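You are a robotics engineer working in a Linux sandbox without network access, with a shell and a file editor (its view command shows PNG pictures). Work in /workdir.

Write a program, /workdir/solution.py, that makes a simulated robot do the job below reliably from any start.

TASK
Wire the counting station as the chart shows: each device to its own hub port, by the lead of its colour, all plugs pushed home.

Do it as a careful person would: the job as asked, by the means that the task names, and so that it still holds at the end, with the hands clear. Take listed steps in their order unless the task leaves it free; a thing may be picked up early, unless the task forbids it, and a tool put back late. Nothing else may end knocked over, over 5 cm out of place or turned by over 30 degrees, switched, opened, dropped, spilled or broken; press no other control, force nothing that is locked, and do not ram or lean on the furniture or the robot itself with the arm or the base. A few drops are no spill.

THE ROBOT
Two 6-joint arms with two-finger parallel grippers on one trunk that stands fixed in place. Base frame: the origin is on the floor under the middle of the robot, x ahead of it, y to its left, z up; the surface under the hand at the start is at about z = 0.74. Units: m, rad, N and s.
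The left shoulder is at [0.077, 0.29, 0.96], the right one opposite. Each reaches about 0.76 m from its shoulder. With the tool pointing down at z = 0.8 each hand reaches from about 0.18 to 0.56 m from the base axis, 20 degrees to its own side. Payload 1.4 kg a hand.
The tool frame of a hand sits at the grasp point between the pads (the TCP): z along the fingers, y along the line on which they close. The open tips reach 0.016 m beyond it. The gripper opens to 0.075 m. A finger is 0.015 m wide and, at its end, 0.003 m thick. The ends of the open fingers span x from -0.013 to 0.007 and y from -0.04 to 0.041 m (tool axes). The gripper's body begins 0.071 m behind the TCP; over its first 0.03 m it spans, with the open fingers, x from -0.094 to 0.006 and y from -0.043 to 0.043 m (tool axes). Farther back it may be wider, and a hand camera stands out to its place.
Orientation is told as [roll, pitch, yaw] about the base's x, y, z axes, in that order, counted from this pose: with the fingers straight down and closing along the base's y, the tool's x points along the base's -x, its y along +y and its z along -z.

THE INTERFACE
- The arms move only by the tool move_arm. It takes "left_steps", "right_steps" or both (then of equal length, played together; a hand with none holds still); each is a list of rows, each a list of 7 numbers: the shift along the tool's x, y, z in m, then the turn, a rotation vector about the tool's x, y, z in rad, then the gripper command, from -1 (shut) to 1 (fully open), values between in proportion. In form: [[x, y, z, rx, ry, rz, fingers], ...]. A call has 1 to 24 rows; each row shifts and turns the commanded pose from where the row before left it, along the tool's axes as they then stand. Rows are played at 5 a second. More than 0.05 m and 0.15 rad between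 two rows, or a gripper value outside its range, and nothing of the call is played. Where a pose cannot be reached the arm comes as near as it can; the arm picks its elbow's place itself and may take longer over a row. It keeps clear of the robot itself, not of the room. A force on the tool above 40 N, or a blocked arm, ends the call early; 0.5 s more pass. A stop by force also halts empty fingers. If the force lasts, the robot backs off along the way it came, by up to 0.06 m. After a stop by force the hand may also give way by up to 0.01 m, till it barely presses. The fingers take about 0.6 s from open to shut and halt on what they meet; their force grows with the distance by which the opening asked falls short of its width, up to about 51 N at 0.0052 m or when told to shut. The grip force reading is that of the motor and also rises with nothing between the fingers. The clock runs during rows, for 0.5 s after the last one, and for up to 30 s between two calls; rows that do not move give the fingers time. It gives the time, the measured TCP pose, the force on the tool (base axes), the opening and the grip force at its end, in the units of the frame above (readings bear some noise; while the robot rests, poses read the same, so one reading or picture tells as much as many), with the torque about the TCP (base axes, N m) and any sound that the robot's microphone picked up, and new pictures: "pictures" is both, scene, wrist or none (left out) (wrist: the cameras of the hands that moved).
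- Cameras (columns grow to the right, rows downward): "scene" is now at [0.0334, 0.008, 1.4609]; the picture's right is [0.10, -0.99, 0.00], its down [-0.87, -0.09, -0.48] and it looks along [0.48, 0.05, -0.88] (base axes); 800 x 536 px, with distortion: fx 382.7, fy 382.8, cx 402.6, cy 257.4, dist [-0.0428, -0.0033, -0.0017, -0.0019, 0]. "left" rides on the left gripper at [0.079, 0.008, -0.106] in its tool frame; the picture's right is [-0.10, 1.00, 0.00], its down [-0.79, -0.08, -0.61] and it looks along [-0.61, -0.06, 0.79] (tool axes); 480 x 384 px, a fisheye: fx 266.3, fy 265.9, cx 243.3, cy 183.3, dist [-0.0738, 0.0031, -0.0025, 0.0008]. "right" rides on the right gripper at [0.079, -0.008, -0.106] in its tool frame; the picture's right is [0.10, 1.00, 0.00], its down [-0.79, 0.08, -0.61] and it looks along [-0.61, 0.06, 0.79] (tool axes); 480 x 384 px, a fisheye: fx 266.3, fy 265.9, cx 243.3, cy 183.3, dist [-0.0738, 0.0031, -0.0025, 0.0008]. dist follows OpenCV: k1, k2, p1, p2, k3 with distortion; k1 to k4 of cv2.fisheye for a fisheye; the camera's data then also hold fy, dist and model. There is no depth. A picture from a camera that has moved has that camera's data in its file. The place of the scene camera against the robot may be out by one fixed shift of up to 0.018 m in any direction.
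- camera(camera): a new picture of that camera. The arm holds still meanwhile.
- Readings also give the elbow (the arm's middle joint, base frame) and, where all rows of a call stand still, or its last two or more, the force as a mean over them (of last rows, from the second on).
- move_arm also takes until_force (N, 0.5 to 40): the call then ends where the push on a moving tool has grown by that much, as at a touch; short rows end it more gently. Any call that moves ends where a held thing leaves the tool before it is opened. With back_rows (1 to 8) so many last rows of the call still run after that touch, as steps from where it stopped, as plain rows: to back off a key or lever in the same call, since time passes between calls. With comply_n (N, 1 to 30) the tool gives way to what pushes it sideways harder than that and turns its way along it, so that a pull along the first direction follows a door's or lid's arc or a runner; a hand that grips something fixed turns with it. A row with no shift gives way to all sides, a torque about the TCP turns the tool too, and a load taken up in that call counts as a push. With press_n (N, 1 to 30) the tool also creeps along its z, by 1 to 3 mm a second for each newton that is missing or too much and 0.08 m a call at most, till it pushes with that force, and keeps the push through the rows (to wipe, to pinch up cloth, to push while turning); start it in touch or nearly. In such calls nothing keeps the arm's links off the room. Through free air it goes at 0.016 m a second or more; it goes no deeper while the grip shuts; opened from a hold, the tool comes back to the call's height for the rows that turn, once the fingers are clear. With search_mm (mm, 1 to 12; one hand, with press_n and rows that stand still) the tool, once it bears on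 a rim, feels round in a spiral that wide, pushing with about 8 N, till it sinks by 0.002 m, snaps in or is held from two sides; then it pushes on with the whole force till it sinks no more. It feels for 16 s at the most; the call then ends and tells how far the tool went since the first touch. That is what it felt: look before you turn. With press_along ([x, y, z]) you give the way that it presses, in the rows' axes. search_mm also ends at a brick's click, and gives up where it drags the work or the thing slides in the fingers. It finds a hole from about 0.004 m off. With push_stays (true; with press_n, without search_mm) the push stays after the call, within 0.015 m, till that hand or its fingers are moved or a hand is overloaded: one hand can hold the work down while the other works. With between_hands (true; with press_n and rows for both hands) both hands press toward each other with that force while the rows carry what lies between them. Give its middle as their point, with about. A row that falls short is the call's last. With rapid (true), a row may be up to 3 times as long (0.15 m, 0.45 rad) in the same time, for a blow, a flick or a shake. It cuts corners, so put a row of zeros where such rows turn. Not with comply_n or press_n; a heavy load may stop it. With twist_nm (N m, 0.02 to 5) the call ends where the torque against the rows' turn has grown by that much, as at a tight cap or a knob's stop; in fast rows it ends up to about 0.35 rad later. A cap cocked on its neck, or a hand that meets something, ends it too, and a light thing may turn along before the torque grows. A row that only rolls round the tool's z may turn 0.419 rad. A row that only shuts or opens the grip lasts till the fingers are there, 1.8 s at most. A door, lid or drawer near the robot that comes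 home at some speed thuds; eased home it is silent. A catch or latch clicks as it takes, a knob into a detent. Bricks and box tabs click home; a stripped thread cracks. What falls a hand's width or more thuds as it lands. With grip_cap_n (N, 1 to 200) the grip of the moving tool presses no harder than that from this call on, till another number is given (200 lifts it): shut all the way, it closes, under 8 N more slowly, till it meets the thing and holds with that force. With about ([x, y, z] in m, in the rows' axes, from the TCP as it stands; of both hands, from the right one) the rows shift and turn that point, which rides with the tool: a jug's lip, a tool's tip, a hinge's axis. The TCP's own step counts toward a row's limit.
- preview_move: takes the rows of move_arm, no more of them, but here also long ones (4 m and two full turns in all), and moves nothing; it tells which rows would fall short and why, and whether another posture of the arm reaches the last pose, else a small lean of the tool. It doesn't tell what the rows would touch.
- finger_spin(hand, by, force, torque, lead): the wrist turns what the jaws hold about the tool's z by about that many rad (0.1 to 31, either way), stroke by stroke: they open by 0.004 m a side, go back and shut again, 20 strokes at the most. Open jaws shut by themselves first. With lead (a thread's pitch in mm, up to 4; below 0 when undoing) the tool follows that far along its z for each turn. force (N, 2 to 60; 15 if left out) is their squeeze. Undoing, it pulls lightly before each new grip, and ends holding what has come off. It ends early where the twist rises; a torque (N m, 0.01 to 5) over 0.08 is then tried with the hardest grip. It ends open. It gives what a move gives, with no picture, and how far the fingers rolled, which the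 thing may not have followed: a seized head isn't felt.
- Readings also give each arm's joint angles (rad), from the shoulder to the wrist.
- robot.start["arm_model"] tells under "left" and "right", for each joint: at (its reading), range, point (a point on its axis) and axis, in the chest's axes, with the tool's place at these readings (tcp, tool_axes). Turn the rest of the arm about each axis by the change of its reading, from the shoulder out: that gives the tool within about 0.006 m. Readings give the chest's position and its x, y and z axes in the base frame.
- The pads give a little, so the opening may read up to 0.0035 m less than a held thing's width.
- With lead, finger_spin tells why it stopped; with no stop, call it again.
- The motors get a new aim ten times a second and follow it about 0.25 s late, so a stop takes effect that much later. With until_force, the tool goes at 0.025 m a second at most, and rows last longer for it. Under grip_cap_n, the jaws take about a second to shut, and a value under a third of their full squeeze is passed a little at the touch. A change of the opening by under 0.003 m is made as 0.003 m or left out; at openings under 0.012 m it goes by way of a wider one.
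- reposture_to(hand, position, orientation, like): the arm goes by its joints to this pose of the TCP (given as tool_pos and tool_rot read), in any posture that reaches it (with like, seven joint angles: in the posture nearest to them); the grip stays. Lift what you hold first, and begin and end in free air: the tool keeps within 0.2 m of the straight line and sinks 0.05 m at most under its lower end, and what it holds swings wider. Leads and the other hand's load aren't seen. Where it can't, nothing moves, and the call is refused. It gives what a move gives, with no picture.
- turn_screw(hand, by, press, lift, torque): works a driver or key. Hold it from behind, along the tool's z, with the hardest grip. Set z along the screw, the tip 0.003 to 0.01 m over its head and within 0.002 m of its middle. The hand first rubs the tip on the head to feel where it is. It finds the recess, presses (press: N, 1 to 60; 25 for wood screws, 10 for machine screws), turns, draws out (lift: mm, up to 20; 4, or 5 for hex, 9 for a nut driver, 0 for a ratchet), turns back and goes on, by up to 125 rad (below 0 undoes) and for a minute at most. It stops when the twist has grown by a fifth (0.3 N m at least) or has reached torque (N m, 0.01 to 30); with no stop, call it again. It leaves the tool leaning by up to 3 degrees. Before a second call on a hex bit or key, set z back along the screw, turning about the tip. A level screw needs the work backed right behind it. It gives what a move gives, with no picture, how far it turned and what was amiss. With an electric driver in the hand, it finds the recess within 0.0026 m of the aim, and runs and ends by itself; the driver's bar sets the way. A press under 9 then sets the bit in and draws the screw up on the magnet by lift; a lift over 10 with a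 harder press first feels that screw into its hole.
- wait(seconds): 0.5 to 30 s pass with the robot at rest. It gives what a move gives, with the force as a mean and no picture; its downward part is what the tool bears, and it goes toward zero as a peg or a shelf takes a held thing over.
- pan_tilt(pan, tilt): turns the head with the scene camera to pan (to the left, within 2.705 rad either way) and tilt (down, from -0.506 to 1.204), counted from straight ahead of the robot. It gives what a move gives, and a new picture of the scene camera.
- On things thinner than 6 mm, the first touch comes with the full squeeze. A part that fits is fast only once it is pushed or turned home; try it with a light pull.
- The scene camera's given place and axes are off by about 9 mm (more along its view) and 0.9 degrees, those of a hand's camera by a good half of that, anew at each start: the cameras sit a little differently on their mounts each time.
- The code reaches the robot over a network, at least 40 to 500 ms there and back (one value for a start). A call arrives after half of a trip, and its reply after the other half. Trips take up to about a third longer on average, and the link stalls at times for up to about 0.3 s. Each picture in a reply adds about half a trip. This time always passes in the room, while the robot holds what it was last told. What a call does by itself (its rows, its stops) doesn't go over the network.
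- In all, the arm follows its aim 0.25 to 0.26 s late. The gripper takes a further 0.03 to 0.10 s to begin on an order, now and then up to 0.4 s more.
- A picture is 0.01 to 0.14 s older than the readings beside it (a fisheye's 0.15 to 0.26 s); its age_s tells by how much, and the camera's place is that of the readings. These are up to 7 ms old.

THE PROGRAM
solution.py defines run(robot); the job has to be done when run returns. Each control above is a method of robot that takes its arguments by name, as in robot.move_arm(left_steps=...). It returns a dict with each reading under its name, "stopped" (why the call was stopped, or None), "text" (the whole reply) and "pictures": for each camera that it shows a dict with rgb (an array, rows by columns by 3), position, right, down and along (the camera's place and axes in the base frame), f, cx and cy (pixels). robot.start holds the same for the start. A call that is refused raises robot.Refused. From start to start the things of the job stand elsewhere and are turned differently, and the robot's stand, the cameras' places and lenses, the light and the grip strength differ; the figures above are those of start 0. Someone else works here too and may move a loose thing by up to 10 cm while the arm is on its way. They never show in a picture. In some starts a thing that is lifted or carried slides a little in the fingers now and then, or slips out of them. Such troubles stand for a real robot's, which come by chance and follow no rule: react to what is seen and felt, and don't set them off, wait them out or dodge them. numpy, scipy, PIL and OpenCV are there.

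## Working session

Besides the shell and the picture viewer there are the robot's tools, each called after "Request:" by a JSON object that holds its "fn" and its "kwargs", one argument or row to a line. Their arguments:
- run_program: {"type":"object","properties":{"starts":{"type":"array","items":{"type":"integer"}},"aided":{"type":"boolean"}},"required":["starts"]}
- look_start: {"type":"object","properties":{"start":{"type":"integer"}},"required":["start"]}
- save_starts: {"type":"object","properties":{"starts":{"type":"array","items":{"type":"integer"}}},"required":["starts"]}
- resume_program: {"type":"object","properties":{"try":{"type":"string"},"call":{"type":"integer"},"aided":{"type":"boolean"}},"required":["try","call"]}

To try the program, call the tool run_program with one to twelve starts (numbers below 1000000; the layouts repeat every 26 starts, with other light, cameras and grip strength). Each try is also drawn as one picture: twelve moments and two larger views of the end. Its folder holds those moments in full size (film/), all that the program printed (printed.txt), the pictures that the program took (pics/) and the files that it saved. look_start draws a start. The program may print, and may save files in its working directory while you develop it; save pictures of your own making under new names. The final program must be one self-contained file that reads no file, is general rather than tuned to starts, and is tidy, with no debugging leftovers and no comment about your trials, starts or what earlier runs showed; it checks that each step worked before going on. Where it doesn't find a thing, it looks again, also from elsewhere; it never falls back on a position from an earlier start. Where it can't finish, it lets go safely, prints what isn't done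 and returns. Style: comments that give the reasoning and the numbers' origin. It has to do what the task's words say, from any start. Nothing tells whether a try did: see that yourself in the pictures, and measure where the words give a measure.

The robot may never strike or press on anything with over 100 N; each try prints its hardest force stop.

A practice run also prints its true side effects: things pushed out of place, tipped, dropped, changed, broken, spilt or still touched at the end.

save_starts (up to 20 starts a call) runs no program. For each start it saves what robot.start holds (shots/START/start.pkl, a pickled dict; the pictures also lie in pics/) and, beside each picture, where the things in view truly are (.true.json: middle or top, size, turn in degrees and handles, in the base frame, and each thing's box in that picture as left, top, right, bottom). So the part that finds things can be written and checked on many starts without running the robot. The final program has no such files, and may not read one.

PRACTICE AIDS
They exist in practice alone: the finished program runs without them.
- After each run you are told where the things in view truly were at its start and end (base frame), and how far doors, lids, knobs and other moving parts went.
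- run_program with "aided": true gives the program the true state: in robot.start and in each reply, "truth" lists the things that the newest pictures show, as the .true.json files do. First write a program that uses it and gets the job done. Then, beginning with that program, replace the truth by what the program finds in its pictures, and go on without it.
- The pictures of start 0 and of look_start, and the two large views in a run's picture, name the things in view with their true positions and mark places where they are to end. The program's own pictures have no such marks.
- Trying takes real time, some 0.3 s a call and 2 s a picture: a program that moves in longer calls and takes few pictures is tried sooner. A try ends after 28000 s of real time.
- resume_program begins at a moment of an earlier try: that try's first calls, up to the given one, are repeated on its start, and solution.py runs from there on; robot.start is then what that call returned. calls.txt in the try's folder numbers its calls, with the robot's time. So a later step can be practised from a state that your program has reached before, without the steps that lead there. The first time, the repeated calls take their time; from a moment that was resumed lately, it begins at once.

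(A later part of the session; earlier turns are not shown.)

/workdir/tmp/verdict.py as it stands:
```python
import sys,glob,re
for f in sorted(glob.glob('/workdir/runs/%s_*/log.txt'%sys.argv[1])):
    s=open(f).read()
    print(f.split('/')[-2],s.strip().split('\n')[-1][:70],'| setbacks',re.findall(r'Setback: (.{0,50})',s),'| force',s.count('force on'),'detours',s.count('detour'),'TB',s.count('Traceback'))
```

Request:
{"fn": "run_program", "kwargs": {
  "starts": [120,121,122,123,124,125,5022,5023,5024,77777,431210,900001]
}}

```text
start 120: the program ran to its end; ended at 894 s after 431 calls; force stops 1, the hardest at 40 N; side effects: none; picture: runs/048_start120/film.png
truly, at the start (base frame, m): green lead middle [0.451, 0.378, 0.742]; green flat plug middle [0.333, 0.3, 0.745], turned 83.0 degrees; green barrel plug middle [0.338, 0.347, 0.745], turned 83.0 degrees; blue lead middle [0.397, -0.203, 0.742]; blue flat plug middle [0.353, -0.119, 0.745], turned 13.0 degrees; blue jack plug middle [0.399, -0.105, 0.745], turned 13.0 degrees; red lead middle [0.406, 0.231, 0.742]; red flat plug middle [0.412, 0.139, 0.745], turned 168.0 degrees; red square plug middle [0.364, 0.147, 0.746], turned 168.0 degrees; yellow lead middle [0.502, -0.376, 0.742]; yellow flat plug middle [0.406, -0.324, 0.745], turned 80.0 degrees; yellow slim plug middle [0.416, -0.277, 0.744], turned 80.0 degrees
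truly, at the end (base frame, m): green lead middle [0.357, 0.181, 0.759]; green flat plug middle [0.446, 0.032, 0.776], turned -90.0 degrees; green barrel plug middle [0.446, 0.325, 0.776], turned -90.0 degrees; blue lead middle [0.37, 0.134, 0.76]; blue flat plug middle [0.446, 0.076, 0.776], turned -90.0 degrees; blue jack plug middle [0.448, 0.19, 0.776], turned -90.0 degrees; red lead middle [0.361, -0.106, 0.759]; red flat plug middle [0.446, -0.056, 0.775], turned -90.0 degrees; red square plug middle [0.448, -0.155, 0.776], turned -90.0 degrees; yellow lead middle [0.347, -0.128, 0.756]; yellow flat plug middle [0.446, -0.012, 0.775], turned -90.0 degrees; yellow slim plug middle [0.445, -0.28, 0.776], turned -90.0 degrees; blank block middle [0.378, -0.591, 0.75], turned -13.0 degrees; letter f block middle [0.376, -0.649, 0.752], turned -78.0 degrees; figure five block middle [0.436, -0.591, 0.752], turned -84.0 degrees; letter r block middle [0.439, -0.644, 0.752], turned -76.0 degrees

start 121: the program ran to its end; ended at 814 s after 389 calls; force stops 0; side effects: none; picture: runs/048_start121/film.png
truly, at the start (base frame, m): green lead middle [0.498, 0.41, 0.743]; green flat plug middle [0.39, 0.327, 0.745], turned 71.0 degrees; green barrel plug middle [0.405, 0.372, 0.745], turned 71.0 degrees; blue lead middle [0.305, -0.16, 0.742]; blue flat plug middle [0.336, -0.07, 0.745], turned -33.0 degrees; blue jack plug middle [0.377, -0.094, 0.745], turned -33.0 degrees; red lead middle [0.396, 0.087, 0.742]; red flat plug middle [0.367, 0.0, 0.745], turned 146.0 degrees; red square plug middle [0.326, 0.025, 0.746], turned 146.0 degrees; yellow lead middle [0.496, -0.401, 0.742]; yellow flat plug middle [0.373, -0.444, 0.745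], turned 106.0 degrees; yellow slim plug middle [0.361, -0.397, 0.744], turned 106.0 degrees; wiring chart middle [0.702, -0.083, 0.873], turned -76.0 degrees
truly, at the end (base frame, m): green lead middle [0.368, 0.169, 0.762]; green flat plug middle [0.446, 0.032, 0.776], turned -90.0 degrees; green barrel plug middle [0.446, 0.325, 0.775], turned -90.0 degrees; blue lead middle [0.37, 0.134, 0.76]; blue flat plug middle [0.446, 0.076, 0.776], turned -90.0 degrees; blue jack plug middle [0.448, 0.19, 0.776], turned -90.0 degrees; red lead middle [0.361, -0.106, 0.759]; red flat plug middle [0.446, -0.056, 0.775], turned -90.0 degrees; red square plug middle [0.448, -0.155, 0.776], turned -90.0 degrees; yellow lead middle [0.335, -0.142, 0.756]; yellow flat plug middle [0.446, -0.012, 0.775], turned -90.0 degrees; yellow slim plug middle [0.445, -0.28, 0.776], turned -90.0 degrees; blank block middle [0.378, -0.591, 0.75], turned -13.0 degrees; letter f block middle [0.376, -0.649, 0.752], turned -78.0 degrees; figure five block middle [0.436, -0.591, 0.752], turned -84.0 degrees; figure seven block middle [0.374, -0.707, 0.752], turned -87.0 degrees

start 122: the program ran to its end; ended at 919 s after 419 calls; force stops 0; side effects: none; picture: runs/048_start122/film.png
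truly, at the start (base frame, m): green lead middle [0.583, 0.395, 0.742]; green flat plug middle [0.44, 0.407, 0.745], turned 57.0 degrees; green barrel plug middle [0.466, 0.448, 0.745], turned 57.0 degrees; blue lead middle [0.311, -0.156, 0.742]; blue flat plug middle [0.339, -0.066, 0.745], turned -31.0 degrees; blue jack plug middle [0.381, -0.088, 0.745], turned -31.0 degrees; red lead middle [0.433, 0.191, 0.742]; red flat plug middle [0.435, 0.096, 0.745], turned 155.0 degrees; red square plug middle [0.39, 0.114, 0.746], turned 155.0 degrees; yellow lead middle [0.436, -0.411, 0.742]; yellow flat plug middle [0.303, -0.418, 0.745], turned 83.0 degrees; yellow slim plug middle [0.31, -0.371, 0.744], turned 83.0 degrees
truly, at the end (base frame, m): green lead middle [0.354, 0.18, 0.757]; green flat plug middle [0.446, 0.032, 0.775], turned -90.0 degrees; green barrel plug middle [0.446, 0.325, 0.775], turned -90.0 degrees; blue lead middle [0.37, 0.134, 0.759]; blue flat plug middle [0.446, 0.076, 0.775], turned -90.0 degrees; blue jack plug middle [0.448, 0.19, 0.776], turned -90.0 degrees; red lead middle [0.362, -0.115, 0.76]; red flat plug middle [0.446, -0.056, 0.776], turned -90.0 degrees; red square plug middle [0.448, -0.155, 0.775], turned -90.0 degrees; yellow lead middle [0.335, -0.146, 0.756]; yellow flat plug middle [0.446, -0.012, 0.776], turned -90.0 degrees; yellow slim plug middle [0.445, -0.28, 0.776], turned -90.0 degrees; blank block middle [0.378, -0.591, 0.75], turned -13.0 degrees; letter f block middle [0.376, -0.649, 0.752], turned -78.0 degrees; figure five block middle [0.436, -0.591, 0.752], turned -84.0 degrees; letter r block middle [0.439, -0.644, 0.752], turned -76.0 degrees

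start 123: the program ran to its end; ended at 865 s after 411 calls; force stops 0; side effects: none; picture: runs/048_start123/film.png
truly, at the start (base frame, m): green lead middle [0.535, 0.474, 0.742]; green flat plug middle [0.427, 0.385, 0.745], turned 120.0 degrees; green barrel plug middle [0.403, 0.426, 0.745], turned 120.0 degrees; blue lead middle [0.428, -0.253, 0.742]; blue flat plug middle [0.38, -0.175, 0.745], turned 23.0 degrees; blue jack plug middle [0.423, -0.153, 0.745], turned 23.0 degrees; red lead middle [0.38, 0.229, 0.742]; red flat plug middle [0.397, 0.139, 0.745], turned 175.0 degrees; red square plug middle [0.349, 0.141, 0.746], turned 175.0 degrees; yellow lead middle [0.526, -0.371, 0.742]; yellow flat plug middle [0.401, -0.389, 0.745], turned 101.0 degrees; yellow slim plug middle [0.394, -0.342, 0.744], turned 100.0 degrees
truly, at the end (base frame, m): green lead middle [0.352, 0.18, 0.757]; green flat plug middle [0.446, 0.032, 0.775], turned -90.0 degrees; green barrel plug middle [0.446, 0.325, 0.775], turned -90.0 degrees; blue lead middle [0.372, 0.132, 0.76]; blue flat plug middle [0.446, 0.076, 0.775], turned -90.0 degrees; blue jack plug middle [0.448, 0.19, 0.776], turned -90.0 degrees; red lead middle [0.361, -0.105, 0.76]; red flat plug middle [0.446, -0.056, 0.776], turned -90.0 degrees; red square plug middle [0.448, -0.155, 0.775], turned -90.0 degrees; yellow lead middle [0.336, -0.139, 0.756]; yellow flat plug middle [0.446, -0.012, 0.775], turned -90.0 degrees; yellow slim plug middle [0.445, -0.28, 0.776], turned -90.0 degrees; blank block middle [0.378, -0.591, 0.75], turned -13.0 degrees; letter f block middle [0.376, -0.649, 0.752], turned -78.0 degrees; figure five block middle [0.436, -0.591,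 0.752], turned -84.0 degrees; letter r block middle [0.439, -0.644, 0.752], turned -76.0 degrees

start 124: the program ran to its end; ended at 996 s after 396 calls; force stops 0; side effects: none; picture: runs/048_start124/film.png
truly, at the start (base frame, m): green lead middle [0.482, 0.441, 0.742]; green flat plug middle [0.344, 0.421, 0.745], turned 88.0 degrees; green barrel plug middle [0.345, 0.469, 0.745], turned 88.0 degrees; blue lead middle [0.313, -0.155, 0.742]; blue flat plug middle [0.337, -0.063, 0.745], turned -29.0 degrees; blue jack plug middle [0.38, -0.084, 0.745], turned -29.0 degrees; red lead middle [0.37, 0.108, 0.742]; red flat plug middle [0.383, 0.017, 0.745], turned 172.0 degrees; red square plug middle [0.335, 0.022, 0.746], turned 172.0 degrees; yellow lead middle [0.52, -0.4, 0.742]; yellow flat plug middle [0.414, -0.473, 0.745], turned 122.0 degrees; yellow slim plug middle [0.389, -0.432, 0.744], turned 122.0 degrees
truly, at the end (base frame, m): green lead middle [0.351, 0.178, 0.758]; green flat plug middle [0.446, 0.032, 0.776], turned -90.0 degrees; green barrel plug middle [0.446, 0.325, 0.776], turned -90.0 degrees; blue lead middle [0.376, 0.142, 0.762]; blue flat plug middle [0.446, 0.076, 0.776], turned -91.0 degrees; blue jack plug middle [0.448, 0.19, 0.776], turned -90.0 degrees; red lead middle [0.361, -0.105, 0.759]; red flat plug middle [0.446, -0.056, 0.776], turned -90.0 degrees; red square plug middle [0.448, -0.155, 0.775], turned -90.0 degrees; yellow lead middle [0.335, -0.148, 0.754]; yellow flat plug middle [0.446, -0.012, 0.775], turned -90.0 degrees; yellow slim plug middle [0.445, -0.28, 0.775], turned -91.0 degrees; blank block middle [0.378, -0.591, 0.75], turned -13.0 degrees; letter f block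 middle [0.376, -0.649, 0.752], turned -78.0 degrees; figure five block middle [0.436, -0.591, 0.752], turned -84.0 degrees; letter r block middle [0.439, -0.644, 0.752], turned -76.0 degrees

start 125: the program ran to its end; ended at 790 s after 400 calls; force stops 0; side effects: none; picture: runs/048_start125/film.png
truly, at the start (base frame, m): green lead middle [0.526, 0.426, 0.742]; green flat plug middle [0.395, 0.371, 0.745], turned 97.0 degrees; green barrel plug middle [0.39, 0.418, 0.745], turned 96.0 degrees; blue lead middle [0.37, -0.189, 0.742]; blue flat plug middle [0.312, -0.113, 0.745], turned 23.0 degrees; blue jack plug middle [0.356, -0.092, 0.745], turned 23.0 degrees; red lead middle [0.353, 0.108, 0.742]; red flat plug middle [0.353, 0.016, 0.745], turned 165.0 degrees; red square plug middle [0.306, 0.027, 0.746], turned 165.0 degrees; yellow lead middle [0.442, -0.365, 0.742]; yellow flat plug middle [0.326, -0.408, 0.745], turned 116.0 degrees; yellow slim plug middle [0.306, -0.364, 0.744], turned 116.0 degrees
truly, at the end (base frame, m): green lead middle [0.353, 0.18, 0.757]; green flat plug middle [0.446, 0.032, 0.776], turned -90.0 degrees; green barrel plug middle [0.446, 0.325, 0.776], turned -90.0 degrees; blue lead middle [0.37, 0.134, 0.76]; blue flat plug middle [0.446, 0.076, 0.776], turned -90.0 degrees; blue jack plug middle [0.448, 0.19, 0.776], turned -90.0 degrees; red lead middle [0.361, -0.105, 0.761]; red flat plug middle [0.446, -0.056, 0.776], turned -90.0 degrees; red square plug middle [0.448, -0.155, 0.776], turned -90.0 degrees; yellow lead middle [0.336, -0.138, 0.756]; yellow flat plug middle [0.446, -0.012, 0.775], turned -90.0 degrees; yellow slim plug middle [0.445, -0.28, 0.776], turned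 -90.0 degrees; blank block middle [0.378, -0.591, 0.75], turned -13.0 degrees; letter f block middle [0.376, -0.649, 0.752], turned -78.0 degrees; figure five block middle [0.436, -0.591, 0.752], turned -84.0 degrees; letter r block middle [0.439, -0.644, 0.752], turned -76.0 degrees

start 5022: the program ran to its end; ended at 989 s after 512 calls; force stops 3, the hardest at 40 N; side effects: none; picture: runs/048_start5022/film.png
truly, at the start (base frame, m): green lead middle [0.548, 0.398, 0.742]; green flat plug middle [0.405, 0.407, 0.745], turned 59.0 degrees; green barrel plug middle [0.429, 0.449, 0.745], turned 59.0 degrees; blue lead middle [0.424, -0.251, 0.742]; blue flat plug middle [0.376, -0.169, 0.745], turned 16.0 degrees; blue jack plug middle [0.421, -0.153, 0.745], turned 16.0 degrees; red lead middle [0.318, 0.162, 0.742]; red flat plug middle [0.349, 0.075, 0.745], turned -176.0 degrees; red square plug middle [0.301, 0.069, 0.746], turned -176.0 degrees; yellow lead middle [0.445, -0.327, 0.745]; yellow flat plug middle [0.374, -0.299, 0.745], turned 128.0 degrees; yellow slim plug middle [0.346, -0.261, 0.744], turned 128.0 degrees
truly, at the end (base frame, m): green lead middle [0.354, 0.18, 0.757]; green flat plug middle [0.446, 0.032, 0.776], turned -90.0 degrees; green barrel plug middle [0.445, 0.325, 0.775], turned -90.0 degrees; blue lead middle [0.37, 0.134, 0.759]; blue flat plug middle [0.446, 0.076, 0.776], turned -90.0 degrees; blue jack plug middle [0.448, 0.19, 0.776], turned -90.0 degrees; red lead middle [0.36, -0.105, 0.76]; red flat plug middle [0.446, -0.056, 0.776], turned -90.0 degrees; red square plug middle [0.448, -0.155, 0.776], turned -91.0 degrees; yellow lead middle [0.406, -0.093, 0.777]; yellow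 flat plug middle [0.446, -0.012, 0.776], turned -90.0 degrees; yellow slim plug middle [0.444, -0.278, 0.776], turned -95.0 degrees; blank block middle [0.378, -0.591, 0.75], turned -13.0 degrees; letter f block middle [0.376, -0.649, 0.752], turned -78.0 degrees; figure five block middle [0.436, -0.591, 0.752], turned -84.0 degrees; letter r block middle [0.439, -0.644, 0.752], turned -76.0 degrees

start 5023: the program ran to its end; ended at 820 s after 418 calls; force stops 1, the hardest at 40 N; side effects: none; picture: runs/048_start5023/film.png
truly, at the start (base frame, m): green lead middle [0.59, 0.441, 0.742]; green flat plug middle [0.457, 0.399, 0.745], turned 98.0 degrees; green barrel plug middle [0.45, 0.447, 0.745], turned 98.0 degrees; blue lead middle [0.348, -0.149, 0.742]; blue flat plug middle [0.296, -0.069, 0.745], turned 19.0 degrees; blue jack plug middle [0.341, -0.051, 0.745], turned 19.0 degrees; red lead middle [0.395, 0.203, 0.742]; red flat plug middle [0.374, 0.114, 0.745], turned 151.0 degrees; red square plug middle [0.331, 0.135, 0.746], turned 151.0 degrees; yellow lead middle [0.43, -0.342, 0.742]; yellow flat plug middle [0.309, -0.336, 0.745], turned 97.0 degrees; yellow slim plug middle [0.305, -0.288, 0.744], turned 97.0 degrees; wiring chart middle [0.723, 0.114, 0.873], turned -98.0 degrees
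truly, at the end (base frame, m): green lead middle [0.353, 0.179, 0.757]; green flat plug middle [0.446, 0.032, 0.776], turned -90.0 degrees; green barrel plug middle [0.446, 0.325, 0.775], turned -90.0 degrees; blue lead middle [0.37, 0.134, 0.76]; blue flat plug middle [0.446, 0.076, 0.776], turned -90.0 degrees; blue jack plug middle [0.448, 0.19, 0.776], turned -90.0 degrees; red lead middle [0.361, -0.106, 0.759]; red flat plug middle [0.446, -0.056, 0.775], turned -90.0 degrees; red square plug middle [0.448, -0.155, 0.776], turned -90.0 degrees; yellow lead middle [0.337, -0.137, 0.756]; yellow flat plug middle [0.446, -0.012, 0.775], turned -90.0 degrees; yellow slim plug middle [0.445, -0.28, 0.776], turned -90.0 degrees; blank block middle [0.378, -0.591, 0.75], turned -13.0 degrees; letter f block middle [0.376, -0.649, 0.752], turned -78.0 degrees; figure five block middle [0.436, -0.591, 0.752], turned -84.0 degrees; letter r block middle [0.439, -0.644, 0.752], turned -76.0 degrees

start 5024: the program ran to its end; ended at 825 s after 410 calls; force stops 0; side effects: none; picture: runs/048_start5024/film.png
truly, at the start (base frame, m): green lead middle [0.46, 0.335, 0.742]; green flat plug middle [0.329, 0.284, 0.745], turned 68.0 degrees; green barrel plug middle [0.347, 0.329, 0.745], turned 68.0 degrees; blue lead middle [0.374, -0.195, 0.742]; blue flat plug middle [0.379, -0.1, 0.745], turned -18.0 degrees; blue jack plug middle [0.426, -0.112, 0.745], turned -18.0 degrees; red lead middle [0.385, 0.132, 0.742]; red flat plug middle [0.388, 0.04, 0.745], turned 167.0 degrees; red square plug middle [0.341, 0.049, 0.746], turned 167.0 degrees; yellow lead middle [0.516, -0.432, 0.742]; yellow flat plug middle [0.409, -0.393,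 0.745], turned 82.0 degrees; yellow slim plug middle [0.417, -0.346, 0.744], turned 82.0 degrees
truly, at the end (base frame, m): green lead middle [0.358, 0.131, 0.758]; green flat plug middle [0.446, -0.018, 0.776], turned -90.0 degrees; green barrel plug middle [0.446, 0.275, 0.775], turned -90.0 degrees; blue lead middle [0.37, 0.084, 0.76]; blue flat plug middle [0.446, 0.026, 0.776], turned -90.0 degrees; blue jack plug middle [0.448, 0.14, 0.776], turned -90.0 degrees; red lead middle [0.361, -0.155, 0.759]; red flat plug middle [0.446, -0.106, 0.775], turned -90.0 degrees; red square plug middle [0.448, -0.205, 0.776], turned -90.0 degrees; yellow lead middle [0.345, -0.18, 0.756]; yellow flat plug middle [0.446, -0.062, 0.775], turned -90.0 degrees; yellow slim plug middle [0.445, -0.33, 0.776], turned -90.0 degrees; blank block middle [0.378, -0.641, 0.75], turned -13.0 degrees; figure five block middle [0.436, -0.641, 0.752], turned -84.0 degrees; letter f block middle [0.376, -0.699, 0.752], turned -78.0 degrees; letter r block middle [0.439, -0.694, 0.752], turned -76.0 degrees

start 77777: the program ran to its end; ended at 988 s after 422 calls; force stops 1, the hardest at 43 N; side effects: none; picture: runs/048_start77777/film.png
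truly, at the start (base frame, m): green lead middle [0.447, 0.378, 0.742]; green flat plug middle [0.335, 0.29, 0.745], turned 93.0 degrees; green barrel plug middle [0.333, 0.338, 0.745], turned 93.0 degrees; blue lead middle [0.425, -0.231, 0.742]; blue flat plug middle [0.376, -0.151, 0.745], turned 20.0 degrees; blue jack plug middle [0.42, -0.133, 0.745], turned 20.0 degrees; red lead middle [0.385, 0.212, 0.742]; red flat plug middle [0.361, 0.123, 0.745], turned 150.0 degrees; red square plug middle [0.319, 0.146, 0.746], turned 150.0 degrees; yellow lead middle [0.532, -0.375, 0.742]; yellow flat plug middle [0.408, -0.41, 0.745], turned 104.0 degrees; yellow slim plug middle [0.397, -0.363, 0.744], turned 104.0 degrees; blank block middle [0.378, -0.591, 0.75], turned -13.0 degrees; figure five block middle [0.436, -0.591, 0.752], turned -84.0 degrees; letter f block middle [0.376, -0.649, 0.752], turned -78.0 degrees; letter r block middle [0.439, -0.644, 0.752], turned -76.0 degrees
truly, at the end (base frame, m): green lead middle [0.355, 0.181, 0.758]; green flat plug middle [0.446, 0.032, 0.776], turned -90.0 degrees; green barrel plug middle [0.445, 0.325, 0.776], turned -90.0 degrees; blue lead middle [0.371, 0.132, 0.759]; blue flat plug middle [0.446, 0.076, 0.776], turned -90.0 degrees; blue jack plug middle [0.448, 0.19, 0.776], turned -90.0 degrees; red lead middle [0.371, -0.068, 0.767]; red flat plug middle [0.444, -0.054, 0.776], turned -96.0 degrees; red square plug middle [0.446, -0.153, 0.776], turned -96.0 degrees; yellow lead middle [0.335, -0.141, 0.758]; yellow flat plug middle [0.446, -0.012, 0.775], turned -90.0 degrees; yellow slim plug middle [0.445, -0.28, 0.776], turned -90.0 degrees; blank block middle [0.378, -0.591, 0.75], turned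 -13.0 degrees; letter f block middle [0.376, -0.649, 0.752], turned -78.0 degrees; figure five block middle [0.436, -0.591, 0.752], turned -84.0 degrees; letter r block middle [0.439, -0.644, 0.752], turned -76.0 degrees

start 431210: the program ran to its end; ended at 889 s after 427 calls; force stops 0; side effects: none; picture: runs/048_start431210/film.png
truly, at the start (base frame, m): green lead middle [0.471, 0.413, 0.744]; green flat plug middle [0.395, 0.313, 0.745], turned 71.0 degrees; green barrel plug middle [0.41, 0.359, 0.745], turned 71.0 degrees; blue lead middle [0.368, -0.11, 0.742]; blue flat plug middle [0.345, -0.018, 0.745], turned 0.0 degrees; blue jack plug middle [0.393, -0.015, 0.745], turned 0.0 degrees; red lead middle [0.401, 0.227, 0.742]; red flat plug middle [0.394, 0.135, 0.745], turned 160.0 degrees; red square plug middle [0.348, 0.15, 0.746], turned 160.0 degrees; yellow lead middle [0.468, -0.372, 0.742]; yellow flat plug middle [0.335, -0.363, 0.745], turned 76.0 degrees; yellow slim plug middle [0.348, -0.317, 0.744], turned 76.0 degrees; wiring chart middle [0.698, 0.005, 0.873], turned -100.0 degrees
truly, at the end (base frame, m): green lead middle [0.411, 0.157, 0.761]; green flat plug middle [0.446, 0.032, 0.776], turned -90.0 degrees; green barrel plug middle [0.446, 0.325, 0.776], turned -90.0 degrees; blue lead middle [0.374, 0.127, 0.759]; blue flat plug middle [0.446, 0.076, 0.775], turned -90.0 degrees; blue jack plug middle [0.448, 0.19, 0.776], turned -90.0 degrees; red lead middle [0.361, -0.105, 0.76]; red flat plug middle [0.446, -0.056, 0.776], turned -90.0 degrees; red square plug middle [0.448, -0.155, 0.775], turned -90.0 degrees; yellow lead middle [0.335, -0.146, 0.756]; yellow flat plug middle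 [0.446, -0.012, 0.775], turned -90.0 degrees; yellow slim plug middle [0.445, -0.28, 0.776], turned -90.0 degrees; blank block middle [0.378, -0.591, 0.75], turned -13.0 degrees; letter f block middle [0.376, -0.649, 0.752], turned -78.0 degrees; figure five block middle [0.436, -0.591, 0.752], turned -84.0 degrees; letter r block middle [0.439, -0.644, 0.752], turned -76.0 degrees

start 900001: the program ran to its end; ended at 874 s after 404 calls; force stops 0; side effects: none; picture: runs/048_start900001/film.png
truly, at the start (base frame, m): green lead middle [0.447, 0.378, 0.742]; green flat plug middle [0.335, 0.29, 0.745], turned 93.0 degrees; green barrel plug middle [0.333, 0.338, 0.745], turned 93.0 degrees; blue lead middle [0.425, -0.231, 0.742]; blue flat plug middle [0.376, -0.151, 0.745], turned 20.0 degrees; blue jack plug middle [0.42, -0.133, 0.745], turned 20.0 degrees; red lead middle [0.385, 0.212, 0.742]; red flat plug middle [0.361, 0.123, 0.745], turned 150.0 degrees; red square plug middle [0.319, 0.146, 0.746], turned 150.0 degrees; yellow lead middle [0.532, -0.375, 0.742]; yellow flat plug middle [0.408, -0.41, 0.745], turned 104.0 degrees; yellow slim plug middle [0.397, -0.363, 0.744], turned 104.0 degrees
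truly, at the end (base frame, m): green lead middle [0.355, 0.18, 0.758]; green flat plug middle [0.446, 0.032, 0.776], turned -90.0 degrees; green barrel plug middle [0.446, 0.325, 0.776], turned -90.0 degrees; blue lead middle [0.371, 0.133, 0.76]; blue flat plug middle [0.446, 0.076, 0.776], turned -90.0 degrees; blue jack plug middle [0.448, 0.19, 0.776], turned -90.0 degrees; red lead middle [0.361, -0.105, 0.761]; red flat plug middle [0.446, -0.056, 0.776], turned -90.0 degrees; red square plug middle [0.448, -0.155, 0.776], turned -90.0 degrees; yellow lead middle [0.335, -0.142, 0.756]; yellow flat plug middle [0.446, -0.012, 0.776], turned -90.0 degrees; yellow slim plug middle [0.445, -0.28, 0.776], turned -90.0 degrees; blank block middle [0.378, -0.591, 0.75], turned -13.0 degrees; letter f block middle [0.376, -0.649, 0.752], turned -78.0 degrees; figure five block middle [0.436, -0.591, 0.752], turned -84.0 degrees; letter r block middle [0.439, -0.644, 0.752], turned -76.0 degrees
```

```bash
cd /workdir; python3 tmp/verdict.py 048; ls runs | tail -15; wc -l dev/*.py
```

```text
048_start120  431   893 END home [0, 1, 2, 3, 4, 5, 6, 7] cpu 64 MB 200 | setbacks [] | force 1 detours 0 TB 0
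048_start121  389   814 END home [0, 1, 2, 3, 4, 5, 6, 7] cpu 61 MB 200 | setbacks [] | force 0 detours 0 TB 0
048_start122  419   919 END home [0, 1, 2, 3, 4, 5, 6, 7] cpu 61 MB 196 | setbacks [] | force 0 detours 0 TB 0
048_start123  411   865 END home [0, 1, 2, 3, 4, 5, 6, 7] cpu 58 MB 198 | setbacks [] | force 0 detours 1 TB 0
048_start124  396   996 END home [0, 1, 2, 3, 4, 5, 6, 7] cpu 101 MB 193 | setbacks ['the lead is not where it was seen', 'the lead is not where it was seen', 'the lead is not where it was seen', 'the lead is not where it was seen', 'the lead is not where it was seen', 'the lead is not where it was seen', 'the lead is not where it was seen'] | force 0 detours 2 TB 0
048_start125  400   790 END home [0, 1, 2, 3, 4, 5, 6, 7] cpu 58 MB 199 | setbacks [] | force 0 detours 0 TB 0
048_start431210  427   889 END home [0, 1, 2, 3, 4, 5, 6, 7] cpu 64 MB 197 | setbacks [] | force 0 detours 0 TB 0
048_start5022  512   989 END home [0, 1, 2, 3, 4, 5, 6, 7] cpu 70 MB 203 | setbacks ['the tip does not find the port'] | force 3 detours 1 TB 0
048_start5023  418   820 END home [0, 1, 2, 3, 4, 5, 6, 7] cpu 62 MB 198 | setbacks [] | force 1 detours 0 TB 0
048_start5024  410   825 END home [0, 1, 2, 3, 4, 5, 6, 7] cpu 63 MB 194 | setbacks [] | force 0 detours 0 TB 0
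048_start77777  422   988 END home [0, 1, 2, 3, 4, 5, 6, 7] cpu 61 MB 194 | setbacks [] | force 1 detours 0 TB 0
048_start900001  404   874 END home [0, 1, 2, 3, 4, 5, 6, 7] cpu 59 MB 195 | setbacks [] | force 0 detours 0 TB 0
047_start117
047_start118
047_start119
048_start120
048_start121
048_start122
048_start123
048_start124
048_start125
048_start431210
048_start5022
048_start5023
048_start5024
048_start77777
048_start900001
   138 dev/harness.py
    74 dev/lib0.py
   325 dev/p1_base.py
   375 dev/p2_arm.py
   302 dev/p3_plug.py
   313 dev/p4_hold.py
   508 dev/p5_job.py
  1823 dev/sol.py
  3858 total
```

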